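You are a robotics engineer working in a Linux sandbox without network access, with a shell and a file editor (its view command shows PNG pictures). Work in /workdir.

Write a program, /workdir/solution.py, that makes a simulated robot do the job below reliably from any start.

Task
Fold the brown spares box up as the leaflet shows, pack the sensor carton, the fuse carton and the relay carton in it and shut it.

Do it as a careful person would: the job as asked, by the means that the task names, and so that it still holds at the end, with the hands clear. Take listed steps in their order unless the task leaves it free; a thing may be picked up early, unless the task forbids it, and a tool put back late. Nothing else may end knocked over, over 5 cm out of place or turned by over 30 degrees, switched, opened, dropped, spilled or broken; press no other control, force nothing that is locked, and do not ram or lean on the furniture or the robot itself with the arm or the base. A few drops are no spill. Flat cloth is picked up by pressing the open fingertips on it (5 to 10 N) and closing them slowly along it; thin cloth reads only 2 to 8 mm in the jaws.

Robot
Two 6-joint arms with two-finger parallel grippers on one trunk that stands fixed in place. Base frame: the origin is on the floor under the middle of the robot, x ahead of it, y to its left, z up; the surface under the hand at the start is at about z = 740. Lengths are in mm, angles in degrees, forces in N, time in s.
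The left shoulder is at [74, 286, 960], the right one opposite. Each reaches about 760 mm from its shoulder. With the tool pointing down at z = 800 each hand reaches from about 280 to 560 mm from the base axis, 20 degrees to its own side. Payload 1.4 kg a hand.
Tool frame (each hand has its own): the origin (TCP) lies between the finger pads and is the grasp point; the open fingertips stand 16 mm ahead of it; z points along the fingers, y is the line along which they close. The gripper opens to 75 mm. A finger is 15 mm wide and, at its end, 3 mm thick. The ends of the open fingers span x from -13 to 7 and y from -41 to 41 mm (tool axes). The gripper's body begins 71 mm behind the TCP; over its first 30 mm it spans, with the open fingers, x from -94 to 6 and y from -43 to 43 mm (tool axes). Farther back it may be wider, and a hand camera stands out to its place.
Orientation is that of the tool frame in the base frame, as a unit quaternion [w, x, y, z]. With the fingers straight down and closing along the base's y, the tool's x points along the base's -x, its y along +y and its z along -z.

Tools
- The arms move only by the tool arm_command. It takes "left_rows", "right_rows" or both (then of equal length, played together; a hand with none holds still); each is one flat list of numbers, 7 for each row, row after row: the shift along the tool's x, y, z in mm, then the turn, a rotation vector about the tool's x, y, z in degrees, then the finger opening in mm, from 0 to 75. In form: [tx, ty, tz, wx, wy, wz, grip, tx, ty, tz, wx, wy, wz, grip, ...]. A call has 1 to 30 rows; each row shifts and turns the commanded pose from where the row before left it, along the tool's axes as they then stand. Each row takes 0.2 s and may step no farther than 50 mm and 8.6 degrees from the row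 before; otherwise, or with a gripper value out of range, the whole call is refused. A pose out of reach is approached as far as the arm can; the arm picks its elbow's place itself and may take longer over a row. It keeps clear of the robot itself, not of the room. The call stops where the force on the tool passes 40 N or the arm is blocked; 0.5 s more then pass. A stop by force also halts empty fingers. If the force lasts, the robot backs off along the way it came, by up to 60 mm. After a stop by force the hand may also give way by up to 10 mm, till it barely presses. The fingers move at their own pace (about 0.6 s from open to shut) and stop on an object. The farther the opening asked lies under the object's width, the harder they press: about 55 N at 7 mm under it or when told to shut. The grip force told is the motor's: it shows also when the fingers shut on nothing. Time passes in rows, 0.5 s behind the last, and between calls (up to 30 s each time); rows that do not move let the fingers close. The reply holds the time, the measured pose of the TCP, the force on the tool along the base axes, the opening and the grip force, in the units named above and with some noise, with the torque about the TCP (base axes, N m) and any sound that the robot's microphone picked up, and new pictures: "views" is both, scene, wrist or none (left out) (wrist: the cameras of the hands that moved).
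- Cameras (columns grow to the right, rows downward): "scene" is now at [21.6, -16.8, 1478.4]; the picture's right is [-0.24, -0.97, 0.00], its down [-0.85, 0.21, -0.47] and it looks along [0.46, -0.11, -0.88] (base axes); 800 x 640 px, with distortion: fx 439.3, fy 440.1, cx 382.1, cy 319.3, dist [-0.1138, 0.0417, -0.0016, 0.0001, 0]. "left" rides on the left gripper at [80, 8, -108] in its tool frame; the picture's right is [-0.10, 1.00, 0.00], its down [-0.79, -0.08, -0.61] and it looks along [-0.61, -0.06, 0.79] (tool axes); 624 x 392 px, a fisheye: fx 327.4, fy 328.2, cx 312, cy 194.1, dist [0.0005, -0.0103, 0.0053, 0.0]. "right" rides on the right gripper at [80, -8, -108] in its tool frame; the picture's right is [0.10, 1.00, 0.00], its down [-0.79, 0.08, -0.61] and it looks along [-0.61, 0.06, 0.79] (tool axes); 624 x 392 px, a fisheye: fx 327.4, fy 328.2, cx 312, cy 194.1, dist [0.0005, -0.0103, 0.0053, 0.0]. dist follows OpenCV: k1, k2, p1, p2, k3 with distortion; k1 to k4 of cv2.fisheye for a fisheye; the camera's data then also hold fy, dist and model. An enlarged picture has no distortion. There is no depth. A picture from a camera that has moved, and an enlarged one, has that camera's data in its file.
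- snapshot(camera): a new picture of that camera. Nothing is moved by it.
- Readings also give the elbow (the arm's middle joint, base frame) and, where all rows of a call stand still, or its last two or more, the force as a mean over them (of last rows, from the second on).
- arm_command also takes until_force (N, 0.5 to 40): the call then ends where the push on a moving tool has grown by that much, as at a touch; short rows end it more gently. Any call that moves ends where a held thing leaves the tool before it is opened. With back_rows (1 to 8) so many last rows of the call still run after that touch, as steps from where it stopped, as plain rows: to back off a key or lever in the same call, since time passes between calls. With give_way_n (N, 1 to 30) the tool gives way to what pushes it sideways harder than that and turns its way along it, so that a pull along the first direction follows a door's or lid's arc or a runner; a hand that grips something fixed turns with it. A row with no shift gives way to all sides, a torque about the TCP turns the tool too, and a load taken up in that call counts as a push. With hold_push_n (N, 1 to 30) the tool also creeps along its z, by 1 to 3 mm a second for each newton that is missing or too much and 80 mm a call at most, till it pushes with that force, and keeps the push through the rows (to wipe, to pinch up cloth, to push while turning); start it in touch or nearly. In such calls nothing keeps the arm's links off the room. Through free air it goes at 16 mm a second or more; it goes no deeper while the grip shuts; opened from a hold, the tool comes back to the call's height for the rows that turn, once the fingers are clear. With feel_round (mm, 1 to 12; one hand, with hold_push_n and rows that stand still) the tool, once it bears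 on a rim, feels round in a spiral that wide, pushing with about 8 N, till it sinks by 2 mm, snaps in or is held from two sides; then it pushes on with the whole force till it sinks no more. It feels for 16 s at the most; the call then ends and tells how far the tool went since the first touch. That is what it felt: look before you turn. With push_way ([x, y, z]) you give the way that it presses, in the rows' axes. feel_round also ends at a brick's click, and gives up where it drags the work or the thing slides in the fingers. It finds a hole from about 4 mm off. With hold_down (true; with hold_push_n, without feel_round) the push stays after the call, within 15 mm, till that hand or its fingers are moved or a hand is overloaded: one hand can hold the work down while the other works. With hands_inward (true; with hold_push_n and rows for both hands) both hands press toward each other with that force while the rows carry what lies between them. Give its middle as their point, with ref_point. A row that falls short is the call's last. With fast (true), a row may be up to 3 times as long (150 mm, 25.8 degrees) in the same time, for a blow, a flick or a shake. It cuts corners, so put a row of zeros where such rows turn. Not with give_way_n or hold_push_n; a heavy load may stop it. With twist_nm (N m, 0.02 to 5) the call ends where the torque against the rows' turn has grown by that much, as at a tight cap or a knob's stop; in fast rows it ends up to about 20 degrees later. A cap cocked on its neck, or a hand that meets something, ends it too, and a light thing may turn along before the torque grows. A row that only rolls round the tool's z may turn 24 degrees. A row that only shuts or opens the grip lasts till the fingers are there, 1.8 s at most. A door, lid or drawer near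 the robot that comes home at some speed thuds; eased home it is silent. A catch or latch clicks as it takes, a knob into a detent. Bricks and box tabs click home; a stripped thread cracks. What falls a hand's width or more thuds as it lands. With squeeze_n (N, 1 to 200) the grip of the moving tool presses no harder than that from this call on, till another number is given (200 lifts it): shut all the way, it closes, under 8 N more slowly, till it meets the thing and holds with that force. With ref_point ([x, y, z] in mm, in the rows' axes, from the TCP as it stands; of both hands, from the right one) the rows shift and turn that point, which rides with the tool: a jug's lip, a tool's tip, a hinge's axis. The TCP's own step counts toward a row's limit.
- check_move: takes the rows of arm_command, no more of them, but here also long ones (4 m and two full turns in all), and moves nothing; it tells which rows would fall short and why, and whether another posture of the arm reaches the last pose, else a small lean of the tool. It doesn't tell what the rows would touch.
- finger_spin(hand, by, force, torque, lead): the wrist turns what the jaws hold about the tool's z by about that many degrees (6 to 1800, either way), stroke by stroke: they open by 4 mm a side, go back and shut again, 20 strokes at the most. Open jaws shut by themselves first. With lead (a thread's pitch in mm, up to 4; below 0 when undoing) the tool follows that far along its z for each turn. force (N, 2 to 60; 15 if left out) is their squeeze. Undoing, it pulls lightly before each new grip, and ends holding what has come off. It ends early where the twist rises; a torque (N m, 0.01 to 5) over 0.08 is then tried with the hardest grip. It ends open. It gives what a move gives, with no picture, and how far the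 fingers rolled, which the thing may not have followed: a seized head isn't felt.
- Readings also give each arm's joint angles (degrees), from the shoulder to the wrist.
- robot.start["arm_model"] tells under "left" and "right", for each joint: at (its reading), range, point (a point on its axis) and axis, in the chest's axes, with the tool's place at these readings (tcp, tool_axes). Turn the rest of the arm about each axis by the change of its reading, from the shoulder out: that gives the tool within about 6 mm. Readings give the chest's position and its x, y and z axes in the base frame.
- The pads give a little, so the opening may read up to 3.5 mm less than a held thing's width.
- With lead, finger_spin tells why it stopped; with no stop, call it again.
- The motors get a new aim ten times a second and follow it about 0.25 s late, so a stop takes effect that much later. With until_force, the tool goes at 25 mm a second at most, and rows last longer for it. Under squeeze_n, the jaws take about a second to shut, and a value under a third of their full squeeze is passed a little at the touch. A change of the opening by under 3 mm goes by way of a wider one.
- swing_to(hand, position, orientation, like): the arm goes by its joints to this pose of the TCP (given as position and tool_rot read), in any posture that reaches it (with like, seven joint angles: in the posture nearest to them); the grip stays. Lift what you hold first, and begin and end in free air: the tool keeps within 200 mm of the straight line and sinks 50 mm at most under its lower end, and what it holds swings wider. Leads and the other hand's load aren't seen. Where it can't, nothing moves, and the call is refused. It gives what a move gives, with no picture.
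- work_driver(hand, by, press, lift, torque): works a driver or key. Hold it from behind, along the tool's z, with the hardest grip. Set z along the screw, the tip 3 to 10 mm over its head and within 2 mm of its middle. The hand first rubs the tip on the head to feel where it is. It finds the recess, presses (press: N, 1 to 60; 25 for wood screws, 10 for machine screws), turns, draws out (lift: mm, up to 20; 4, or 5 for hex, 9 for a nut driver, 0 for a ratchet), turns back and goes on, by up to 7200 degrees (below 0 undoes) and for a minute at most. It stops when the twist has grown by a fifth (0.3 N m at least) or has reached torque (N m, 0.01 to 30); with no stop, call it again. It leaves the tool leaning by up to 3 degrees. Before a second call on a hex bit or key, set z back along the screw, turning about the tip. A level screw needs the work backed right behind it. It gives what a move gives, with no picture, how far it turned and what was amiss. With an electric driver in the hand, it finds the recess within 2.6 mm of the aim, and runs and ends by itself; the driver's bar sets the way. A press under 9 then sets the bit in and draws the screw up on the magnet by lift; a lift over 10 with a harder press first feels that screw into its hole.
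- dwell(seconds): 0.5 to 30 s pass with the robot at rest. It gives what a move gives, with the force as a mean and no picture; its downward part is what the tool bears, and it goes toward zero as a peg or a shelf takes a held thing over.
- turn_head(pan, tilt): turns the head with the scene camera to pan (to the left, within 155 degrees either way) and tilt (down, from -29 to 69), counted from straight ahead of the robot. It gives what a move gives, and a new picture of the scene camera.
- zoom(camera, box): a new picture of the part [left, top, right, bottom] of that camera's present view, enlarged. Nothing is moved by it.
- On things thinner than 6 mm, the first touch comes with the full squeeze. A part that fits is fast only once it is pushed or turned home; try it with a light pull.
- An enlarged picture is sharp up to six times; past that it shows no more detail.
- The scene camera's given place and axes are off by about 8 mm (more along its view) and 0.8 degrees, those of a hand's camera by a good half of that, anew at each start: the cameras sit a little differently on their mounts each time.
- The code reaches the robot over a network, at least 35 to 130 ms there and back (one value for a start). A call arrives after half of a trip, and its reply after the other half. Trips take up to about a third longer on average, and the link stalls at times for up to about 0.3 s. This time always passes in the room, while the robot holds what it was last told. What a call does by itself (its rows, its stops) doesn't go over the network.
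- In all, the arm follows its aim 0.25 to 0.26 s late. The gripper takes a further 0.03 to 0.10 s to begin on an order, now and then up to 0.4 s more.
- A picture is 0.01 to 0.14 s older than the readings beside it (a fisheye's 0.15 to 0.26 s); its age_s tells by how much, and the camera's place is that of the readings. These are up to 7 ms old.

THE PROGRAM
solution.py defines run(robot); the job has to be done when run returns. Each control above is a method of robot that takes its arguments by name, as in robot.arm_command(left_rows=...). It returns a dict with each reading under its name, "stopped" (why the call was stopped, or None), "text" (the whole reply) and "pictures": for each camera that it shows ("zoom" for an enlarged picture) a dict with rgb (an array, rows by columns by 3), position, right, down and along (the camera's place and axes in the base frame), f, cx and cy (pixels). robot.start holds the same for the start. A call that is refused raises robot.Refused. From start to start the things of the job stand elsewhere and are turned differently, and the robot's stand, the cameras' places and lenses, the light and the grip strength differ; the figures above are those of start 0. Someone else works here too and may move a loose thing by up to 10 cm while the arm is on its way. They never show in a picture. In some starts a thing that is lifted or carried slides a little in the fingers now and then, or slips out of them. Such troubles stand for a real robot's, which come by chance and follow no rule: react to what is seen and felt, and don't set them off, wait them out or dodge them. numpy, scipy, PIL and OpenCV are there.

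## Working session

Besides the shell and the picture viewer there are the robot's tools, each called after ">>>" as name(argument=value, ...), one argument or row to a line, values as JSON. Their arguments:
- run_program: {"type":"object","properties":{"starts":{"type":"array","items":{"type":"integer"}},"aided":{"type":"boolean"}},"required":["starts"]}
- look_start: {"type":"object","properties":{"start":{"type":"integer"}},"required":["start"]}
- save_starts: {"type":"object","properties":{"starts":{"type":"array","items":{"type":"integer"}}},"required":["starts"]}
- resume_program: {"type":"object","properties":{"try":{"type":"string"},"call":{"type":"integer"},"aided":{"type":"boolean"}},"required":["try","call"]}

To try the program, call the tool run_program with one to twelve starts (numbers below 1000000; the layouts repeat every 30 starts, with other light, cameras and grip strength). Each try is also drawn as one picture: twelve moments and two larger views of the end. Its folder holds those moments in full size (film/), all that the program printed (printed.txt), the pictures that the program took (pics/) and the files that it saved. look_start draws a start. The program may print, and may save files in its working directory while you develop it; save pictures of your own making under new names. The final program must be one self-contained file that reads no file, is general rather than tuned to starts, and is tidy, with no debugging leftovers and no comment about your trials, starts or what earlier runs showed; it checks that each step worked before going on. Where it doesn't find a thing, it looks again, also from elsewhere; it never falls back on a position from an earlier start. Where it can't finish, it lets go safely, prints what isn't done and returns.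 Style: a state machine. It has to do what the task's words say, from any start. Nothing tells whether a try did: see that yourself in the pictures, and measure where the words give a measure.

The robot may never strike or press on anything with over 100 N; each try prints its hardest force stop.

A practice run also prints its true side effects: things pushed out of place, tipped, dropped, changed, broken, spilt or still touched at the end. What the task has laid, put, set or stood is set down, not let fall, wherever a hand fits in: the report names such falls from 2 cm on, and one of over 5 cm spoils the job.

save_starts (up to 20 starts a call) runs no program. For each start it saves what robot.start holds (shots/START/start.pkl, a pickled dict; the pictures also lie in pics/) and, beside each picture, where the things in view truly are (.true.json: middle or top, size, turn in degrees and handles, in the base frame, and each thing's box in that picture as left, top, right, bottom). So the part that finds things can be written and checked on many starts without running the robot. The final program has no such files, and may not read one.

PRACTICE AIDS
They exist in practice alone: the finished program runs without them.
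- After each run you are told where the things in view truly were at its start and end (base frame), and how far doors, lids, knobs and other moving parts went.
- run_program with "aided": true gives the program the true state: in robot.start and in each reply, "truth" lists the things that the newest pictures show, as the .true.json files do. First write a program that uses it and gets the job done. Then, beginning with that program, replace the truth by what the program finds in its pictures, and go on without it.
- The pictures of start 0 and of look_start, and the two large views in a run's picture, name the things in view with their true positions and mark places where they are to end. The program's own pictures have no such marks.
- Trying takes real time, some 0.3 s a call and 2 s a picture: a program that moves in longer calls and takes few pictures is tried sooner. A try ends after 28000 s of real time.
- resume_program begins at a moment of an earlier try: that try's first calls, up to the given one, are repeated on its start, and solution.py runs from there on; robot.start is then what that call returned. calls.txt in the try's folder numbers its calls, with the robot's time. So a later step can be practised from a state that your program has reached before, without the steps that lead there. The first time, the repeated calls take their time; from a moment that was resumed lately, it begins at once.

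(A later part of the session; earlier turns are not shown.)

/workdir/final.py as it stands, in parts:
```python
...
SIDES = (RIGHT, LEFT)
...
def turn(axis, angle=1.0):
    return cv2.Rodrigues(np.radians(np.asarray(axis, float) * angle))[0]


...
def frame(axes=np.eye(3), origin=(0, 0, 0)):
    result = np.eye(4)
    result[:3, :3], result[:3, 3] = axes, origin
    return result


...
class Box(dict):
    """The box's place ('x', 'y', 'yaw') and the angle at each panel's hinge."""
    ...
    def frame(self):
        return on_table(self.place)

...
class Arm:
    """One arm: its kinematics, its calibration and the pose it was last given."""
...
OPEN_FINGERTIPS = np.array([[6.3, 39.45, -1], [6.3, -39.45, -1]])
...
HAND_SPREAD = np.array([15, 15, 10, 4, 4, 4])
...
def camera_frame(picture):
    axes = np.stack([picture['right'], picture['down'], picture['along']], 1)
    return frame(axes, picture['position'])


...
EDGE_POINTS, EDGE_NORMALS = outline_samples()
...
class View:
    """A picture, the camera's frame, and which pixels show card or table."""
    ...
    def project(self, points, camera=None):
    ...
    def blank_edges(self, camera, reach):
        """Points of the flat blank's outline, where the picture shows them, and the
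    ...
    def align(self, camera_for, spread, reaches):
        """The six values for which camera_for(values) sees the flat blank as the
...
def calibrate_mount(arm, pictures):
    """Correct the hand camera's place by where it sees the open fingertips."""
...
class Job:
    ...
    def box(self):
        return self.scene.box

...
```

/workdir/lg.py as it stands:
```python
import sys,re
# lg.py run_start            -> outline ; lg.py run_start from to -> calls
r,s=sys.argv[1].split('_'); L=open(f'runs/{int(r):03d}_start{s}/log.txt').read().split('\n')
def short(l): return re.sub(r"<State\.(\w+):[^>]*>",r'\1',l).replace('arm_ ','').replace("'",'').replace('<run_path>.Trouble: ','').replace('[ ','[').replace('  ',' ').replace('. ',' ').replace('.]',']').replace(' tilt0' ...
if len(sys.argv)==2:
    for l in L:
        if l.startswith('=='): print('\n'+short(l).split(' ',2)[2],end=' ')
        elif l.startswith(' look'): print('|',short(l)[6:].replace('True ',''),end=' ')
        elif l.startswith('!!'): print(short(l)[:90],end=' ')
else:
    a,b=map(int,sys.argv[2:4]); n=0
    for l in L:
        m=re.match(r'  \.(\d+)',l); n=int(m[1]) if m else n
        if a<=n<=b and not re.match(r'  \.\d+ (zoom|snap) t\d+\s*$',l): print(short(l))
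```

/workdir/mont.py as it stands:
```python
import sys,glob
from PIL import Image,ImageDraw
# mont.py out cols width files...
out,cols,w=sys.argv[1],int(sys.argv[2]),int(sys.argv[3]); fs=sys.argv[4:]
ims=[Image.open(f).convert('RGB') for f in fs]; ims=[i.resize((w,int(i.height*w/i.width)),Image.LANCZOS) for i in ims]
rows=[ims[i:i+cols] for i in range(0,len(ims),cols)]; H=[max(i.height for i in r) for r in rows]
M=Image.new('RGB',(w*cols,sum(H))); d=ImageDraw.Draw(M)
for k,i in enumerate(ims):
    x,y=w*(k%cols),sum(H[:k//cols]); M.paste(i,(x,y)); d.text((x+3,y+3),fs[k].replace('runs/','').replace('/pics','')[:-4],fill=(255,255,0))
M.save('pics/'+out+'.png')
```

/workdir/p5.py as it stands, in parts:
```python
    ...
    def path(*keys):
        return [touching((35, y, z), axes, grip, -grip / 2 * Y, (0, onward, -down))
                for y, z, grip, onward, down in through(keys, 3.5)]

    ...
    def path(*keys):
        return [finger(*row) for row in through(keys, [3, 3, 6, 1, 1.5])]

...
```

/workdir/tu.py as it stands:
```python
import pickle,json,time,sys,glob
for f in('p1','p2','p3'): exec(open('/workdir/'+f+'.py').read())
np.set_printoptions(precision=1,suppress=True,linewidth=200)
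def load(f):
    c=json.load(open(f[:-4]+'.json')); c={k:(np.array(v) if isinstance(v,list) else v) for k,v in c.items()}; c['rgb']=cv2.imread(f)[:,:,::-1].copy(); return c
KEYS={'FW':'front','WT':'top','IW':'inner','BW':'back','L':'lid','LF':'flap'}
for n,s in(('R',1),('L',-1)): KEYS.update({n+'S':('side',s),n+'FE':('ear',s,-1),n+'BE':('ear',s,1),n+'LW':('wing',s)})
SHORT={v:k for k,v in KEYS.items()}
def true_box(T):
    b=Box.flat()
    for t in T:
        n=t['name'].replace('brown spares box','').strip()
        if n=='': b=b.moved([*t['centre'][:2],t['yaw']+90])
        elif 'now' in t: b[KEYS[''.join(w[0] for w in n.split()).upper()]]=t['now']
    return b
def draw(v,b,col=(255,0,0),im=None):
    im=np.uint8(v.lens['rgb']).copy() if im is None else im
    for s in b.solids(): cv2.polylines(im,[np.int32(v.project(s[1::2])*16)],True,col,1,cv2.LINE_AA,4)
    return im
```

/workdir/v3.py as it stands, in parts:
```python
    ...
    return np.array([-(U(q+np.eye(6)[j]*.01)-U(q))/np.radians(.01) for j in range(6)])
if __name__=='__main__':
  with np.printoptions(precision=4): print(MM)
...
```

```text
truly, at the end (base frame, mm): brown spares box middle [388.0, -13.0, 741.0], turned -177.0 degrees; sensor carton middle [443.0, -11.0, 755.0], turned -176.0 degrees; brown spares box inside top [388.0, -14.0, 743.0], turned -177.0 degrees; relay carton middle [329.0, -11.0, 756.0], turned -177.0 degrees; brown spares box wall top middle [384.0, 56.0, 780.0], turned to 84.8 degrees (shut 90.0, open 0.0); brown spares box front wall middle [384.0, 59.0, 761.0], turned to 89.2 degrees (shut 90.0, open 0.0); brown spares box back wall middle [391.0, -85.0, 761.0], turned to 86.8 degrees (shut 90.0, open 0.0); brown spares box inner wall middle [384.0, 52.0, 762.0], turned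 to 94.0 degrees (shut 90.0, open 0.0); brown spares box lid flap middle [385.0, 48.0, 762.0], turned to 85.1 degrees (shut 90.0, open 0.0); brown spares box right back ear middle [311.0, -85.0, 761.0], turned to 89.3 degrees (shut 90.0, open 0.0); brown spares box right front ear middle [306.0, 52.0, 761.0], turned to 89.5 degrees (shut 90.0, open 0.0); brown spares box left front ear middle [462.0, 60.0, 760.0], turned to 89.5 degrees (shut 90.0, open 0.0); brown spares box left back ear middle [470.0, -77.0, 760.0], turned to 89.3 degrees (shut 90.0, open 0.0); brown spares box lid middle [388.0, -20.0, 778.0], turned to 94.3 degrees (shut 90.0, open 0.0); brown spares box right lid wing middle [293.0, -22.0, 764.0], turned to 99.5 degrees (shut 90.0, open 0.0); brown spares box right side middle [286.0, -17.0, 761.0], turned to 89.2 degrees (shut 90.0, open 0.0)
truly, parts that move: brown spares box left side turns from 90 (shut) to 0 (open) degrees: 0 at the start, -0.1 to 159.8 on the way, 90.9 at the end; brown spares box left back ear turns from 90 (shut) to 0 (open) degrees: 0 at the start, -76.3 to 154.1 on the way, 89.3 at the end; brown spares box left front ear turns from 90 (shut) to 0 (open) degrees: 0 at the start, -76.3 to 157.8 on the way, 89.5 at the end; brown spares box right side turns from 90 (shut) to 0 (open) degrees: 0 at the start, -0.1 to 158.4 on the way, 89.2 at the end; brown spares box right back ear turns from 90 (shut) to 0 (open) degrees: 0 at the start, -71.6 to 154.1 on the way, 89.3 at the end; brown spares box back wall turns from 90 (shut) to 0 (open) degrees: -0 at the start, -0.6 to 90.7 on the way, 86.8 at the end; brown spares box front wall turns from 90 (shut) to 0 (open) degrees: -0 at the start, -0.1 to 91.1 on the way,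 89.2 at the end; brown spares box right front ear turns from 90 (shut) to 0 (open) degrees: 0 at the start, -71.7 to 157.4 on the way, 89.5 at the end
The box is folded, packed and shut.
creep BW 86.8>86.8 L 94.3>94.3 LF 85.1>85.1
DONE t753 {'clear': 3}

start 114: the program ran to its end; ended at 1081 s after 340 calls; force stops 0; side effects: none; picture: runs/101_start114/film.png
truly, at the start (base frame, mm): brown spares box middle [450.0, 46.0, 741.0], turned -85.0 degrees; sensor carton middle [472.0, 306.0, 752.0], turned -164.0 degrees; brown spares box inside top [452.0, 46.0, 743.0], turned -85.0 degrees; fuse carton middle [414.0, -258.0, 750.0], turned -25.0 degrees; relay carton middle [582.0, -165.0, 753.0], turned -21.0 degrees; brown spares box right front ear middle [369.0, -82.0, 741.0], turned to 0.0 degrees (shut 90.0, open 0.0); brown spares box inner wall middle [316.0, 35.0, 741.0], turned to 0.0 degrees (shut 90.0, open 0.0); brown spares box left front ear middle [348.0, 158.0, 741.0], turned to 0.0 degrees (shut 90.0, open 0.0); brown spares box wall top middle [337.0, 36.0, 741.0], turned to -0.0 degrees (shut 90.0, open 0.0); brown spares box right side middle [461.0, -74.0, 741.0], turned to 0.0 degrees (shut 90.0, open 0.0); brown spares box front wall middle [360.0, 38.0, 741.0], turned to -0.0 degrees (shut 90.0, open 0.0); brown spares box left side middle [440.0, 167.0, 741.0], turned to 0.0 degrees (shut 90.0, open 0.0); brown spares box right back ear middle [550.0, -66.0, 741.0], turned to 0.0 degrees (shut 90.0, open 0.0); brown spares box left back ear middle [529.0, 174.0, 741.0], turned to 0.0 degrees (shut 90.0, open 0.0); brown spares box back wall middle [541.0, 54.0, 741.0], turned to -0.0 degrees (shut 90.0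, open 0.0); brown spares box right lid wing middle [638.0, -49.0, 741.0], turned to 0.0 degrees (shut 90.0, open 0.0)
truly, at the end (base frame, mm): brown spares box middle [396.0, 21.0, 741.0], turned 177.0 degrees; sensor carton middle [452.0, 11.0, 755.0], turned 179.0 degrees; brown spares box inside top [396.0, 19.0, 743.0], turned 177.0 degrees; fuse carton middle [392.0, 14.0, 753.0], turned 179.0 degrees; relay carton middle [335.0, 22.0, 756.0], turned 179.0 degrees; brown spares box lid flap middle [394.0, -44.0, 903.0], turned to 82.9 degrees (shut 90.0, open 0.0); brown spares box lid middle [393.0, -67.0, 837.0], turned to 46.3 degrees (shut 90.0, open 0.0); brown spares box right lid wing middle [297.0, -48.0, 838.0], turned to 91.4 degrees (shut 90.0, open 0.0); brown spares box wall top middle [400.0, 90.0, 780.0], turned to 84.0 degrees (shut 90.0, open 0.0); brown spares box left lid wing middle [488.0, -57.0, 838.0], turned to 97.3 degrees (shut 90.0, open 0.0); brown spares box front wall middle [400.0, 93.0, 761.0], turned to 89.2 degrees (shut 90.0, open 0.0); brown spares box inner wall middle [399.0, 86.0, 762.0], turned to 94.9 degrees (shut 90.0, open 0.0); brown spares box back wall middle [393.0, -63.0, 756.0], turned to 50.5 degrees (shut 90.0, open 0.0); brown spares box left front ear middle [477.0, 86.0, 760.0], turned to 89.5 degrees (shut 90.0, open 0.0); brown spares box right back ear middle [313.0, -44.0, 761.0], turned to 90.1 degrees (shut 90.0, open 0.0); brown spares box left back ear middle [473.0, -51.0, 760.0], turned to 90.1 degrees (shut 90.0, open 0.0)
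truly, parts that move: brown spares box right front ear turns from 90 (shut) to 0 (open) degrees: 0 at the start, -74.5 to 161.1 on the way, 89.5 at the end; brown spares box inner wall turns from 90 (shut) to 0 (open) degrees: 0 at the start, 0 to 108.9 on the way, 94.9 at the end; brown spares box left front ear turns from 90 (shut) to 0 (open) degrees: 0 at the start, -46.2 to 151.3 on the way, 89.5 at the end; brown spares box wall top turns from 90 (shut) to 0 (open) degrees: -0 at the start, -0 to 98.3 on the way, 84 at the end; brown spares box right side turns from 90 (shut) to 0 (open) degrees: 0 at the start, -0.1 to 159.3 on the way, 88.6 at the end; brown spares box front wall turns from 90 (shut) to 0 (open) degrees: -0 at the start, -0.1 to 91 on the way, 89.2 at the end; brown spares box left side turns from 90 (shut) to 0 (open) degrees: 0 at the start, 0 to 151.2 on the way, 90.3 at the end; brown spares box right back ear turns from 90 (shut) to 0 (open) degrees: 0 at the start, -74.5 to 165.1 on the way, 90.1 at the end
Not done: shutting the lid
SHUT t1081 {'clear': 3, '(carry, <State.SHUT: shutting the lid>)': 6, 'shut': 8}
```

```bash
cd /workdir; mkdir -p bak101 && cp p?.py bak101/; python lg.py 101_95 | cut -c1-170; python lg.py 101_95 48 90 | cut -c1-190; ls runs/101_start103/pics/*.png | sed 's/.*\///' | tr '\n' ' '
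```

```text
survey 0 t0 ck0 
clear 0 t10 ck6 
clear 1 t39 ck12 
slide 0 t66 ck30 | 0.97 [401 -10 -2] [4 1 0] 
calibrate 0 t81 ck35 | 0.97 [401 -10 -2] [4 1 0] 
crease by edge 0 t88 ck39 | 0.97 [407 -1 -1] [12 9 -0] 
crease from below 0 t114 ck44 | 0.96 [408  4 -1] [12 9 0] 
(side, 1) 0 t131 ck53 | 0.97 [408  3 -0] [12 8 0] RS=45/44 RFE=-1/0 RBE=2/0 
(side, 1) 1 t159 ck59 | 0.97 [408  3 -0] [13 8 0] RS=45/44 RFE=-1/0 RBE=2/0 
(side, 1) 2 t189 ck67 | 0.97 [407  7 -0] [12 9 0] RS=46/44 RFE=-1/0 RBE=2/0 
(side, 1) 3 t220 ck76 | 0.97 [407  7 -0] [12 9 0] RS=46/44 RFE=-1/0 RBE=2/0 
(side, 1) 4 t250 ck84 
 .48 t121 r[148 36 17] e[82 1 -134] F[0 0 1] g0/0 l[-120 34 2] e[0 -1 -1] F[-2 0 3] g0/42 !stopped in row 11 (right hand):  40 N  RS=16 box[396 -5 -1]
 .49 t126 r[87 32 139] e[21 -3 -12] F[6 -1 -2] g0/0 l[-122 34 0] e[-2 -1 -3] F[-3 1 15] g0/42 LS=26 RS=63 BW=7 LLW=3 L=3 box[395  6 -1] tilt27
 .50 zoom t126 box[395  7 -1] tilt27
 .51 t129 r[157 35 37] e[-3 0 -3] F[-1 -1 -2] g0/0 l[-116 37 39] e[4 2 -4] F[-1 0 -2] g0/42 LS=6 RS=31 RBE=0 BW=0 L=0 box[396 -5 -1]
 .52 t131 r[210 -16 106] e[-2 0 -4] F[0 4 0] g0/0 l[-207 -25 106] e[3 0 -4] F[0 5 0] g0/42 
 look True 0.96 [408  4 -1] [12 9 0]
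== RAISE_SIDES (side, 1) 0 t131 ck53
 .54 t136 r[153 7 12] e[-2 -3 12] F[4 -5 10] g0/0 l[-12 4 -1] e[3 -6 -4] F[-5 -1 25] g0/42 
 .55 t142 r[118 8 19] e[4 -2 -9] F[5 -1 -5] g0/0 l[-12 3 -1] e[3 -7 -4] F[-4 -1 26] g0/42 RS=64
 .56 t146 r[113 6 10] e[37 -4 -4] F[21 -4 28] g0/0 l[-12 4 -1] e[3 -6 -4] F[-5 0 25] g0/42 RS=77
 .57 dwel t152 
 .58 t155 r[133 10 62] e[3 0 -8] F[-1 -1 -2] g0/0 l[-12 4 -1] e[3 -6 -4] F[-5 0 26] g0/43 RS=44
 .59 t157 l[-8 14 73] e[7 4 0] F[-1 0 -1] g0/42 
 .60 t159 r[210 -20 105] e[-1 -2 -5] F[-1 4 0] g0/0 l[-209 -24 106] e[2 -1 -4] F[0 5 -1] g0/42 
 look True 0.97 [408  3 -0] [12 8 0] RS=45/44 RFE=-1/0 RBE=2/0
== RAISE_SIDES (side, 1) 1 t159 ck59
 .62 t165 r[153 6 12] e[-2 -4 12] F[3 -4 8] g0/0 l[-11 6 -1] e[4 -4 -4] F[-5 2 25] g0/42 
 .63 t171 r[117 7 18] e[2 -3 -10] F[4 -1 -5] g0/0 l[-11 6 -2] e[4 -4 -5] F[-4 1 25] g0/43 RS=65 box[395 -5 -1]
 .64 t175 r[113 5 10] e[37 -5 -4] F[19 -4 26] g0/0 l[-11 6 -2] e[4 -4 -5] F[-3 1 25] g0/41 RS=77 box[396 -5 -1]
 .65 dwel t182 
 .66 t184 r[132 14 68] e[2 4 -2] F[-1 0 -2] g0/0 l[-11 6 -2] e[4 -4 -5] F[-4 -1 25] g0/42 RS=44 box[395 -5 -1]
 .67 t186 l[-8 15 70] e[7 5 -3] F[0 0 -1] g0/42 
 .68 t189 r[199 -20 105] e[-1 -2 -5] F[-1 4 -2] g0/0 l[-206 -22 106] e[4 0 -4] F[1 6 0] g0/42 
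 look True 0.97 [408  3 -0] [13 8 0] RS=45/44 RFE=-1/0 RBE=2/0
== RAISE_SIDES (side, 1) 2 t189 ck67
 .70 t194 r[154 6 12] e[-1 -4 12] F[1 -4 9] g0/0 l[-11 6 -1] e[4 -4 -4] F[-5 0 25] g0/42 
 .71 t198 r[126 11 14] e[12 1 -14] F[-1 -1 0] g0/0 l[-10 7 3] e[5 -3 0] F[-2 -1 3] g0/42 !stopped in row 15 (right hand):  40 N  
 .72 t202 r[119 11 21] e[5 1 -6] F[4 -1 -7] g0/0 l[-12 6 0] e[3 -4 -3] F[-1 -2 17] g0/42 RS=63
 .73 t206 r[109 7 10] e[34 -3 -4] F[15 -6 25] g0/0 l[-16 6 0] e[-1 -4 -3] F[-2 0 18] g0/42 RS=76 box[395 -2 -1]
 .74 dwel t213 
 .75 t215 r[134 20 69] e[4 10 -1] F[-1 -1 -1] g0/0 l[-16 6 0] e[-1 -4 -3] F[-1 0 18] g0/42 RS=44
 .76 t217 l[-14 15 69] e[1 5 -4] F[-1 0 -1] g0/42 
 .77 t220 r[205 -17 109] e[4 2 -1] F[-1 5 0] g0/0 l[-211 -22 108] e[-1 0 -2] F[1 5 -1] g0/42 
 look True 0.97 [407  7 -0] [12 9 0] RS=46/44 RFE=-1/0 RBE=2/0
== RAISE_SIDES (side, 1) 3 t220 ck76
 .79 t226 r[159 12 12] e[4 2 12] F[3 -5 8] g0/0 l[-15 4 -2] e[0 -6 -5] F[-4 0 25] g0/42 
 .80 t232 r[119 9 21] e[5 -1 -7] F[5 -2 -6] g0/0 l[-14 6 -1] e[1 -4 -4] F[-4 0 26] g0/42 RS=63
 .81 t236 r[113 6 10] e[37 -4 -4] F[17 -4 25] g0/0 l[-14 6 -1] e[1 -4 -4] F[-4 -1 25] g0/42 RS=77
 .82 dwel t242 
 .83 t245 r[136 18 68] e[6 8 -2] F[-1 0 -1] g0/0 l[-14 6 -1] e[1 -4 -4] F[-5 -1 24] g0/42 RS=44
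 .84 t247 l[-11 13 71] e[4 3 -2] F[0 0 -1] g0/42 
 .85 t250 r[204 -15 110] e[4 3 0] F[-1 5 0] g0/0 l[-211 -22 108] e[-1 0 -2] F[-1 5 -1] g0/42 
 look True 0.97 [407  7 -0] [12 9 0] RS=46/44 RFE=-1/0 RBE=2/0
== RAISE_SIDES (side, 1) 4 t250 ck84

000_left.png 000_right.png 000_scene.png 002_scene.png 003_right.png 004_right.png 013_scene.png 014_left.png 015_left.png 019_scene.png 020_left.png 021_left.png 025_scene.png 026_left.png 027_left.png 031_scene.png 032_left.png 033_left.png 037_scene.png 038_left.png 039_left.png 043_scene.png 044_left.png 045_left.png 049_scene.png 050_left.png 051_left.png 055_scene.png 056_left.png 057_left.png 061_scene.png 062_left.png 063_left.png 
```

```bash
cd /workdir && python lg.py 101_114 | tail -22 | cut -c1-150; for s in 92 93 96 99 100 101 104 107 108; do python lg.py 101_$s | grep "overfold flap" | sed 's/.*LF/LF/' | tr '\n' ' '; echo -n '| '; done
```

```text
(carry, FOLD_FLAP) 0 t504 ck159 | 0.98 [392 107 -90] [-0 3 0] BW=13/14 
flap 0 t520 ck162 | 0.99 [392 105 -90] [0 3 0] BW=14/14 LF=46/46 
overfold flap 0 t544 ck170 | 0.98 [392 105 -90] [0 3 0] BW=14/14 LF=64/66 
raise lid 0 t562 ck179 | 0.98 [392 104 -90] [1 4 0] BW=45/45 L=5/4 
(carry, PACK) 0 t585 ck186 | 0.98 [386  4 -2] [1 3 0] BW=46/44 
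(pack, sensor) 0 t601 ck189 | 0.98 [386  4 -2] [1 3 0] 
(pack, fuse) 0 t624 ck198 | 0.97 [386  6 -2] [0 3 0] 
(pack, relay) 0 t648 ck208 | 0.97 [387  5 -2] [1 2 0] 
(carry, SHUT) 0 t670 ck219 | 0.99 [391 -24 -87] [0 2 -0] BW=42/43 
shut 0 t688 ck222 | 0.94 [392 20 -88] [0 4 0] BW=36/50 L=55/39 LF=72/80 
(carry, SHUT) 1 t733 ck234 | 0.94 [392 -16 -89] [-0 4 -0] BW=35/49 
shut 1 t749 ck239 | 0.89 [392 27 -90] [0 3 0] BW=12/50 L=82/40 LF=78/80 
(carry, SHUT) 2 t789 ck251 | 0.87 [392 -16 -90] [-0 2 -0] BW=10/49 
shut 2 t805 ck256 | 0.97 [392  3 -91] [0 2 -0] BW=52/50 L=43/44 LF=67/80 
shut 3 t846 ck268 | 0.98 [395 47 -92] [0 3 0] BW=52/51 L=44/45 LF=62/82 
(carry, SHUT) 3 t887 ck280 | 0.98 [392 -16 -90] [-0 3 -0] BW=51/50 
shut 4 t903 ck285 | 0.96 [394 14 -92] [-0 2 -0] BW=52/50 L=44/45 LF=66/83 
shut 5 t944 ck297 | 0.97 [395 44 -92] [0 2 0] BW=52/50 L=42/45 LF=89/83 
(carry, SHUT) 4 t984 ck309 | 0.95 [392 -19 -91] [-0 1 0] BW=52/50 
shut 6 t1000 ck314 | 0.98 [396 10 -92] [0 4 0] BW=50/50 L=45/45 LF=76/83 
shut 7 t1040 ck326 | 0.98 [396 24 -93] [0 3 0] BW=52/50 L=45/46 LF=70/83 
(carry, SHUT) 5 t1081 ck338 
LF=66/67  | LF=64/65  | LF=61/64  | LF=68/69  | LF=62/66  | LF=68/69  | LF=64/65  | LF=62/63  | LF=69/70  | 
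```

```bash
cd /workdir && python lg.py 101_114 224 252 | sed -E 's/ [sfr]\[[0-9]+, [0-9, -]*\]//g' | cut -c1-190; echo; python lg.py 101_95 30 48 | cut -c1-220;  python lg.py 96_35 30 60 | grep "cal\|look" | cut -c1-220; python mont.py a 2 620 runs/101_start103/pics/014_left.png runs/101_start103/pics/015_left.png $(ls runs/101_start95/pics/*_zoom.png | sed -n 2,3p)
```

```text
 look True 0.99 [391 -24 -87] [0 2 -0] BW=42/43
== SHUT shut 0 t688 ck222
 .225 t695 r[-1 231 155] e[-1 0 -3] F[-5 -1 1] a8 g0/46 l[-1 -78 -3] e[-1 -2 -3] F[-1 -3 18] a34 g0/46 
 .226 t702 r[3 26 109] e[3 9 41] F[-5 -3 2] a-9 g0/45 l[0 -78 -3] e[0 -2 -3] F[1 -2 17] a35 g0/46 BW=91 L=33 box[391 -21 -87]
 .227 t707 r[1 17 68] e[1 0 0] F[0 0 6] a-45 g0/46 l[0 -78 -3] e[0 -2 -3] F[0 -4 17] a35 g0/46 L=62 box[392 -21 -87]
 .228 t712 r[3 17 63] e[3 0 -5] F[0 0 4] a-45 g0/46 l[3 -59 81] e[3 1 1] F[-1 0 3] a11 g42/0 L=67 box[392 -22 -87]
 .229 t714 r[4 139 69] e[-2 -1 -1] F[0 0 -2] a-21 g0/46 l[2 -58 81] e[2 2 0] F[0 -1 4] a11 g42/1
 .230 t717 r[6 71 -3] e[0 1 -3] F[2 3 21] a-20 g0/46 l[2 -58 80] e[2 2 0] F[-1 -2 3] a11 g42/1 
 .231 t724 r[6 71 -3] e[0 1 -3] F[2 4 22] a-20 g0/46 l[-3 5 68] e[-3 57 21] F[1 -2 10] a10 g50/9 RBE=91 BW=79 L=63 LF=143 box[393 -20 -88]
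 .232 t726 r[6 71 -3] e[0 1 -3] F[1 2 21] a-20 g0/46 l[-5 -31 62] e[-5 21 15] F[1 2 3] a3 g75/0 BW=91 LF=116 box[393 -8 -88]
 .233 t728 r[1 120 57] e[-5 0 -3] F[1 0 -2] a-20 g0/46 l[-4 -32 66] e[-4 20 18] F[-1 2 6] a3 g65/7 L=60 LF=128 box[393 -5 -89]
 .234 t731 l[-4 -70 195] e[-4 0 0] F[-1 1 0] a10 g64/0 BW=50 L=39 LF=80 box[392 17 -88]
 .235 t733 r[26 171 212] e[-2 3 -2] F[0 -1 -3] a-25 g0/46 l[8 -154 212] e[-4 0 -1] F[-6 1 1] a24 g64/0 
 look True 0.94 [392 20 -88] [0 4 0] BW=36/50 L=55/39 LF=72/80
== SHUT (carry, SHUT) 1 t733 ck234
 .237 t737 l[52 -281 200] e[0 0 0] F[-5 0 -1] a20 g0/45 
 .238 t743 r[1 -71 17] e[1 -3 -1] F[-4 -3 4] a-0 g9/42 box[392 19 -88]
 .239 t747 r[-4 -25 206] e[-5 2 -2] F[1 2 -3] a-1 g32/0 WT=85 box[393 -20 -89]
 .240 t749 r[27 218 204] e[-2 5 -3] F[-1 0 2] a-24 g32/0 l[17 -110 209] e[-1 0 1] F[5 -1 -2] a25 g0/45 
 look True 0.94 [392 -16 -89] [-0 4 -0] BW=35/49
== SHUT shut 1 t749 ck239
 .242 t756 r[-2 141 187] e[-2 0 -3] F[-5 -3 2] a4 g0/46 l[0 -78 -3] e[0 -2 -3] F[1 -4 17] a34 g0/44 
 .243 t762 r[1 16 71] e[1 -1 3] F[0 0 3] a-36 g0/46 l[0 -78 -3] e[0 -2 -3] F[3 -4 17] a35 g0/45 BW=86 L=68
 .244 t764 r[0 18 64] e[0 1 -4] F[0 0 4] a-44 g0/46 l[0 -78 -3] e[0 -2 -3] F[2 -4 18] a35 g0/44 L=71
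 .245 t769 r[0 18 64] e[0 1 -4] F[-1 1 4] a-44 g0/46 l[3 -57 80] e[3 2 0] F[0 0 3] a11 g42/0 BW=88
 .246 t771 r[7 141 66] e[1 1 -4] F[0 -1 -3] a-20 g0/46 l[2 -56 80] e[2 3 -1] F[0 -1 3] a11 g42/0 
 .247 t774 r[5 73 -3] e[-1 3 -3] F[1 3 22] a-19 g0/46 l[2 -56 79] e[2 3 -1] F[0 0 4] a11 g42/0 box[393 -18 -90]
 .248 t781 r[5 73 -3] e[-1 3 -3] F[-2 4 21] a-20 g0/45 l[0 -5 68] e[0 47 20] F[5 -6 10] a9 g52/14 BW=84 L=65 LF=135
 .249 t783 r[5 73 -3] e[-1 3 -3] F[-1 3 22] a-20 g0/46 l[-4 -25 60] e[-4 27 12] F[-2 6 4] a4 g65/7 BW=91 L=70 LF=118 box[393 -16 -90]
 .250 t785 r[3 123 57] e[-3 3 -3] F[1 0 -2] a-20 g0/46 l[-4 -26 60] e[-4 26 12] F[-1 3 5] a4 g65/7
 .251 t787 l[-2 -68 193] e[-2 2 -2] F[1 0 -2] a9 g64/0 BW=50 L=40 LF=80 box[392 24 -90]
 .252 t789 r[17 169 207] e[-5 3 -3] F[1 -1 -1] a-25 g0/46 l[15 -145 209] e[-3 1 -1] F[-7 1 2] a24 g64/0 

== PLACE slide 0 t66 ck30
 .31 t71 r[111 20 10] e[1 -2 7] F[1 1 16] g0/45 l[-108 8 3] e[2 0 0] F[-1 0 11] g0/44 
 .32 t77 r[27 -2 10] e[12 -15 7] F[6 -7 13] g0/44 l[-200 -33 2] e[2 -2 -1] F[2 -5 8] g0/44 box[396 -11 -2]
 .33 t79 r[20 10 64] e[-1 7 1] F[1 -1 -3] g0/44 l[-193 -33 63] e[1 7 0] F[0 0 -1] g0/45 box[397 -11 -2]
 .34 t81 r[129 -21 106] e[3 5 -4] F[-1 0 -3] g0/44 l[-293 -76 107] e[-3 5 -3] F[0 -4 -1] g0/44 
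 look True 0.97 [401 -10 -2] [4 1 0]
== CALIBRATE calibrate 0 t81 ck35
 .36 t84 r[137 88 40] e[1 0 0] F[0 0 2] g75/0 l[-135 90 41] e[1 2 1] F[0 1 2] g75/0 
 .37 t87 r[111 5 40] e[1 -2 0] F[0 -1 3] g75/0 l[-110 8 39] e[0 1 -1] F[0 0 2] g75/0 
 .38 t88 r[212 -9 108] e[0 3 -2] F[0 -1 -2] g75/0 l[-209 -26 108] e[2 2 -2] F[0 3 0] g75/0 
 look True 0.97 [401 -10 -2] [4 1 0]
 cal 2 (array([1.4, -1.1, -0.9, 2.4, -1.6, -1.4]), array([3.2, -7.9, 1.2])) (array([0.7, -0.6, -0.3, 0.5, -1.5, 2.4]), array([8.8, 7.9, -5.6]))
== CREASE_SIDES crease by edge 0 t88 ck39
 .40 t94 r[121 29 10] e[1 -6 7] F[9 0 28] g0/45 l[-100 33 3] e[1 -2 -2] F[-12 -5 4] g71/4 box[397 -9 -2]
 .41 t101 r[121 29 10] e[1 -6 7] F[8 0 28] g0/45 l[-92 32 69] e[-52 -3 -94] F[-11 1 -1] g71/5 LS=4 RS=15 BW=4 box[396 -13 -2] tilt15
 .42 t106 r[121 29 10] e[1 -6 7] F[9 0 28] g0/44 l[-47 28 158] e[-7 -7 -6] F[-14 -6 2] g71/4 RS=39 RBE=2 BW=11 RLW=5 L=5 box[395 -33 -2] tilt39
 .44 t113 r[116 36 47] e[-4 1 4] F[0 0 -2] g0/44 l[-113 37 66] e[2 2 1] F[0 -2 -2] g70/0 LS=1 RS=12 BW=-0 RLW=1 L=0 box[395 -10 -1]
 .45 t114 r[213 -9 109] e[1 4 -1] F[0 5 -1] g0/45 l[-213 -27 109] e[-2 0 -1] F[0 5 0] g70/0 
 look True 0.97 [407 -1 -1] [12 9 -0]
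== CREASE_SIDES crease from below 0 t114 ck44
 .47 t118 r[156 32 11] e[1 -3 11] F[4 -1 12] g0/44 l[-117 34 0] e[3 -1 -3] F[-4 2 18] g0/42 
 .48 t121 r[148 36 17] e[82 1 -134] F[0 0 1] g0/0 l[-120 34 2] e[0 -1 -1] F[-2 0 3] g0/42 !stopped in row 11 (right hand):  40 N  RS=16 box[396 -5 -1]
 look True 0.97 [400 -11 -2] [6 -1 0]
== CALIBRATE calibrate 0 t81 ck36
 look True 0.97 [400 -11 -2] [6 -1 0]
 cal 2 (array([-0 , -0.4, -0.2, 0.9, -1.7, -2.9]), array([10.3, 3 , -3.5])) (array([0.8, -0.6, -0.4, -0.2, -1.4, 2.2]), array([1.7, -3 , -5.7]))
 look True 0.97 [402 -11 -2] [9 -2 0]
 look True 0.97 [394 -55 -4] [8 -2 0]
 look True 0.97 [395 -54 -4] [9 -2 0]
```

View /workdir/pics/a.png

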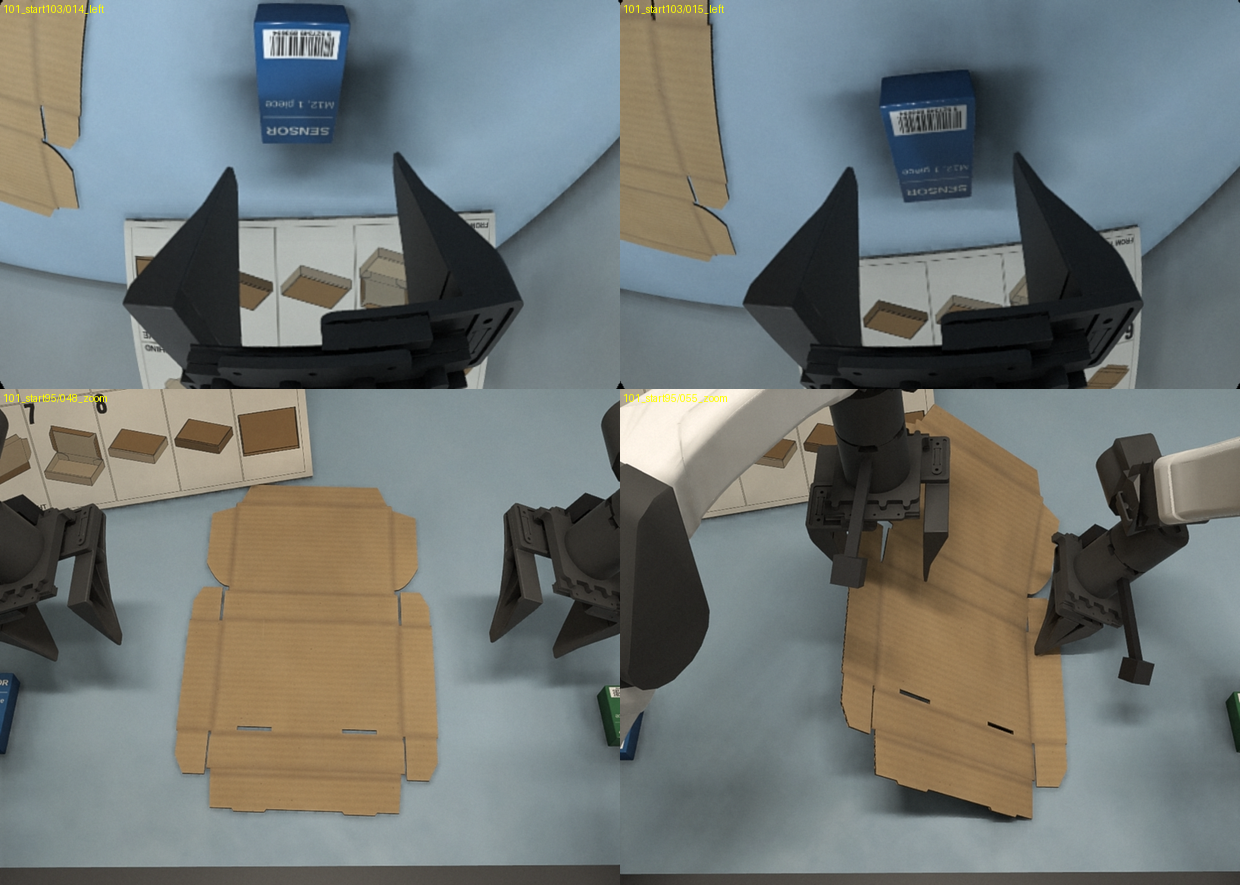

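```bash
cd /workdir && sed -n '1,/def fit_box/p' p3.py; sed -n '/^def calibrate_mount/,$p' p3.py
```

```text
# ------------------------------------------------------------------ vision

CELL = 4.0
PLAN = np.stack(np.meshgrid(np.arange(60, 900, CELL), np.arange(-700, 700, CELL), TABLE,
                            indexing='ij'), -1)[:, :, 0]
OPEN_FINGERTIPS = np.array([[6.3, 39.45, -1], [6.3, -39.45, -1]])
# Expected size of the errors in each camera's given place and in the arms' readings.
HEAD_SPREAD = np.array([5, 5, 10, 0.6, 0.6, 0.6])
MOUNT_SPREAD = np.array([2.5, 2.5, 5, 0.3, 0.3, 0.3])
HAND_SPREAD = np.array([15, 15, 10, 4, 4, 4])
ARM_SPREAD = np.array([1.2, 1, 1, 2, 2, 2, 15, 15, 8])
ARM_SAG = np.array([0, -0.4, -0.2, 2.3, 0, 0, 6, 0, -3])


def camera_frame(picture):
    axes = np.stack([picture['right'], picture['down'], picture['along']], 1)
    return frame(axes, picture['position'])


def disc(diameter):
    size = int(diameter) // 2 * 2 + 1
    return cv2.getStructuringElement(cv2.MORPH_ELLIPSE, (size, size))


def sample(layer, pixels):
    pixels = np.float32(pixels).reshape(-1, np.shape(pixels)[-2], 2)
    return cv2.remap(np.float32(layer), pixels, None, cv2.INTER_LINEAR)


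def along_line(corners):
    """Points one unit apart along a line through these corners, and its normal at each."""
    points, normals = [], []
    for start, end in zip(corners[:-1], corners[1:]):
        length = np.linalg.norm(end - start) + 1e-6
        count = max(1, round(length))
        points.append(start + np.outer((np.arange(count) + 0.5) / count, end - start))
        normals.append(np.tile((end - start)[::-1] * [-1, 1] / length, (count, 1)))
    return np.vstack(points), np.vstack(normals)


def paint(shape, outlines):
    """A mask of the convex hulls of these sets of (column, row) points."""
    mask = np.zeros(shape, np.uint8)
    for outline in outlines:
        hull = cv2.convexHull(np.int32(np.clip(outline, -4000, 4000) * 16))
        cv2.fillConvexPoly(mask, hull, 1, shift=4)
    return mask


def cells(points):
    """The (column, row) of points in the plan of the table."""
    return (np.asarray(points)[..., 1::-1] - PLAN[0, 0, 1::-1]) / CELL


def climb(score, values, moves, rounds=4):
    """Raise score(values) by trying each move both ways, in ever smaller steps."""
    best = score(values)
    for scale in 0.5 ** np.arange(rounds):
        for _ in range(10):
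            before = best
            for move in moves:
                for step in (scale, -scale):
                    trial = {**values, **{key: values[key] + step * by for key, by in move.items()}}
                    result = score(trial)
                    if result > best:
                        best, values = result, trial
                        break
            if best == before:
                break
    return values


def outline_samples():
    """Points every 4 mm on the flat blank's outline, and its outward normals."""
    runs = [np.stack(along_line(np.array(run) / 4)) * [side, 1] for run in OUTLINE for side in SIDES]
    points, normals = np.pad(np.hstack(runs), ((0, 0), (0, 0), (0, 1)))
    return 4 * points, normals


EDGE_POINTS, EDGE_NORMALS = outline_samples()
PLACE_MOVES = [{'x': 4}, {'y': 4}, {'yaw': 2}]


class View:
    """A picture, the camera's frame, and which pixels show card or table."""

    def __init__(self, picture, camera):
        self.lens, self.camera = picture, camera
        self.rgb = cv2.GaussianBlur(np.float32(picture['rgb']), (0, 0), 0.8)
        red, green, blue = np.moveaxis(self.rgb / (self.rgb.sum(2, keepdims=True) + 30), 2, 0)
        warmth = red - blue
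        bright = self.rgb.max(2) > 70
        muted = (red - green < 0.17) & (green - np.maximum(red, blue) < 0.05)
        brown = muted & bright & (warmth > np.percentile(warmth[bright], 15) + 0.17)
        card = np.median(warmth[brown]) if brown.any() else 0.15
        cool = bright & (warmth < card - 0.19)
        table = np.median(warmth[cool]) if cool.any() else card - 0.23
        self.tints = {'sensor': warmth < table - 0.09,
                      'fuse': red - green > np.clip(green - blue + 0.08, 0.06, 0.17),
                      'relay': green - np.maximum(red, blue) > 0.04}
        self.browness = np.where(muted, (warmth - table) / (card - table), 0.4)
        self.evidence = np.float32(np.interp(self.browness, [-0.6, -0.4, 0.1, 0.3, 0.5, 0.75],
                                             [0, -1, -1, 0, 0, 1]))
        # Where card meets table, unmix the two, so that shaded card keeps its true extent.
        ratio = np.median(blue[brown] / red[brown]) if brown.any() else 0.6
        share = self.rgb[..., 2] - ratio * self.rgb[..., 0]
        share /= np.maximum(cv2.dilate(share, disc(7)), 1)
        border = cv2.morphologyEx(self.evidence, cv2.MORPH_GRADIENT, disc(7)) > 1.6
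        self.evidence[border] = np.clip(4 * (0.62 - share[border]), -1, 1)

    def project(self, points, camera=None):
        camera, lens = self.camera if camera is None else camera, self.lens
        x, y, z = np.moveaxis((points - camera[:3, 3]) @ camera[:3, :3], -1, 0)
        k = lens.get('dist')
        if lens.get('model') == 'fisheye':
            radius = np.hypot(x, y) + 1e-9
            angle = np.arctan2(radius, z)
            scale = angle * np.polyval([*k[::-1], 1], angle ** 2) / radius
            x, y = x * scale, y * scale
        else:
            x, y = x / z, y / z
            if lens.get('model'):
                square = x * x + y * y
                scale = np.polyval([k[4], k[1], k[0], 1], square)
                x, y = (x * scale + 2 * k[2] * x * y + k[3] * (square + 2 * x * x),
                        y * scale + 2 * k[3] * x * y + k[2] * (square + 2 * y * y))
        return np.stack([lens['cx'] + lens['f'] * x, lens['cy'] + lens.get('fy', lens['f']) * y], -1)

    def plan(self, layer, height=0):
        """A layer of the picture as seen from above."""
        return sample(layer, self.project(PLAN + height * Z))

    def silhouette(self, solids):
        pixels = self.project(np.vstack(solids))
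        return paint(self.evidence.shape, np.split(pixels, np.cumsum([len(s) for s in solids[:-1]])))

    def shadow(self, solids):
        """The cells of the plan that these solids hide from the camera."""
        eye = self.camera[:3, 3]
        return paint(PLAN.shape[:2], [
            cells(eye + (solid - eye) * (TABLE - eye[2]) / (solid[:, 2:] - eye[2])) for solid in solids])

    def card_score(self, solids):
        """Card pixels inside the solids' silhouette, less the others there."""
        mask = self.silhouette(solids)
        return (cv2.mean(self.evidence, mask)[0] - 0.15) * cv2.countNonZero(mask)

    def agreement(self, box):
        """Near 1 where the box's silhouette is filled with card and ends with it."""
        mask = self.silhouette(box.solids())
        rim = cv2.dilate(mask, disc(np.sqrt(mask.sum()) / 10)) - mask
        cartons = cv2.dilate(np.uint8(sum(self.tints.values())), disc(np.sqrt(mask.sum()) / 12))
        filling = np.where(cartons, 1, self.evidence)
        return cv2.mean(filling, mask)[0] - cv2.mean(np.maximum(self.evidence, 0), rim)[0]

    def search_box(self, box):
        """Find the box, in its present shape, anywhere on the table."""
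        plan, found = self.plan(self.evidence) - 0.15, []
        row, column, reach = 100, 175, 80
        for yaw in range(-180, 180, 6):
            shape = self.shadow(box.moved((*PLAN[row, column, :2], yaw)).solids())
            shape = np.float32(shape[row - reach:row + reach + 1, column - reach:column + reach + 1])
            _, score, _, cell = cv2.minMaxLoc(cv2.filter2D(plan, -1, shape, borderType=cv2.BORDER_CONSTANT))
            found.append((score, (*PLAN[cell[1], cell[0], :2], yaw)))
        best = max(found)[1]
        opposite = max(item for item in found if abs(wrap(item[1][2] - best[2])) > 90)[1]
        return max((self.fit_box(box.moved(place)) for place in (best, opposite)),
                   key=lambda fitted: self.card_score(fitted.solids()))

    def fit_box(self, box, hinges=None):
def calibrate_mount(arm, pictures):
    """Correct the hand camera's place by where it sees the open fingertips."""
    view = View(pictures[0], arm.given_mount)
    light = cv2.GaussianBlur(np.float32(np.max([p['rgb'] for p in pictures], axis=(0, 3))), (0, 0), 0.6)
    tips = []
    for column, row in np.int32(view.project(OPEN_FINGERTIPS)) - [35, 30]:
        window = cv2.resize(light[row:row + 80, column:column + 70], None, fx=4, fy=4,
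                            interpolation=cv2.INTER_CUBIC)
        dark = np.uint8(window < (np.percentile(window, 3) + np.median(window)) / 2)
        _, labels, stats, _ = cv2.connectedComponentsWithStats(dark)
        rows, columns = np.nonzero(labels == 1 + stats[1:, cv2.CC_STAT_AREA].argmax())
        apex = np.array([columns[rows < rows.min() + 10].mean(), rows.min()])
        tips.append((apex + 0.5) / 4 - 0.5 + [column, row])

    def misfit(values):
        gaps = view.project(OPEN_FINGERTIPS, arm.given_mount @ twist(values)) - tips
        return np.r_[2 * gaps.ravel(), values / MOUNT_SPREAD]

    fit = least_squares(misfit, np.zeros(6))
    if fit.cost < 12:
        arm.mount = arm.given_mount @ twist(fit.x)


def calibrate_arm(arm, blank, replies):
    """Work out the errors of the arm's readings from its camera's views of the flat blank."""
    weight = np.diag(ARM_SPREAD ** -2.0)
    total, matched = weight @ ARM_SAG, 0
    to_box = np.linalg.inv(blank.frame)
    for reply in replies:
        read = arm.reading(reply)

        def camera_for(values):
            return to_box @ frame(turn(values[3:]) @ read[:3, :3], read[:3, 3] + values[:3]) @ arm.mount

        view = View(reply['pictures'][arm.name], read @ arm.mount)
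        result = view.align(camera_for, HAND_SPREAD, (60, 40, 25, 12, 5, 3))
        if result:
            error, covariance = result
            lever = arm.forward(arm.inverse(read))[1]
            effect = np.block([[np.radians(lever[:3]), np.eye(3)], [lever[3:], np.zeros((3, 3))]])
            trust = effect.T @ np.linalg.inv(2 * covariance + np.diag([1.2] * 3 + [0.1] * 3))
            weight, total, matched = weight + trust @ effect, total + trust @ error, matched + 1
    arm.joint_error, arm.base_error = np.split(np.linalg.solve(weight, total), [6])
    return matched
```

```bash
cd /workdir && cat > tm.py <<'E'
exec(open('tu.py').read())
import os,re
def calib_set(d):
    fs=sorted(glob.glob(d+'/pics/*_left.png')); fs=[f for f in fs if os.path.exists(f.replace('left','right'))]
    z=sorted(glob.glob(d+'/pics/*_zoom.png')); out=[]
    for a,b in zip(fs[1:],fs[2:]):
        if int(b[-12:-9])==int(a[-12:-9])+1: out=[a,b]
    return [fs[0]]+out
def state(d):
    cks=sorted(glob.glob(d+'/ck_*.pkl'),key=lambda f:int(re.findall(r'ck_(\d+)',f)[0])); last=None
    for f in cks:
        n,st,dd=pickle.load(open(f,'rb'))
        if dd['state']=='CALIBRATE': last=(st,dd)
        elif last: break
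    return last
if __name__=='__main__':
  ims=[]
  for d in sys.argv[1:]:
    st,dd=state(d); fs=calib_set(d); box=Box(dd['box'])
    for side in SIDES:
        arm=Arm(side,st); ps=[load(f.replace('left',arm.name)) for f in fs]
        calibrate_mount(arm,ps); print(arm.name,'mount',(np.linalg.inv(arm.given_mount)@arm.mount)[:3,3])
        for p in ps[1:]:
            read=camera_frame(p)@np.linalg.inv(arm.given_mount); to_box=np.linalg.inv(box.frame)
            cf=lambda v: to_box@frame(turn(v[3:])@read[:3,:3],read[:3,3]+v[:3])@arm.mount
            v=View(p,read@arm.mount); r=v.align(cf,HAND_SPREAD,(60,40,25,12,5,3)); im=p['rgb'].copy()
            if r:
                pts,pix,_=v.blank_edges(cf(r[0]),3); print('  ',r[0],np.sqrt(np.diag(r[1])),len(pts))
                for q in v.project(EDGE_POINTS,cf(r[0])): cv2.circle(im,tuple(np.int32(q)),1,(255,0,0),-1)
                for q in pix: cv2.circle(im,tuple(np.int32(q)),1,(0,255,0),-1)
            for q in v.project(OPEN_FINGERTIPS,arm.mount): cv2.circle(im,tuple(np.int32(q)),2,(255,255,0),-1)
            for q in v.project(OPEN_FINGERTIPS,arm.given_mount): cv2.circle(im,tuple(np.int32(q)),2,(0,255,255),-1)
            ims.append(im)
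  cv2.imwrite('pics/a.png',np.vstack([np.hstack(ims[i:i+2]) for i in range(0,len(ims),2)])[:,:,::-1])
E
python tm.py runs/101_start95
```

```text
right mount [-0.  0. -0.]
left mount [ 0.9  1.1 12.3]Traceback (most recent call last):
  File "/workdir/tm.py", line 34, in <module>
    cv2.imwrite('pics/a.png',np.vstack([np.hstack(ims[i:i+2]) for i in range(0,len(ims),2)])[:,:,::-1])
                             ~~~~~~~~~^^^^^^^^^^^^^^^^^^^^^^^^^^^^^^^^^^^^^^^^^^^^^^^^^^^^^^
    return _nx.concatenate(arrs, 0, dtype=dtype, casting=casting)
           ~~~~~~~~~~~~~~~^^^^^^^^^^^^^^^^^^^^^^^^^^^^^^^^^^^^^^^
ValueError: need at least one array to concatenate
```

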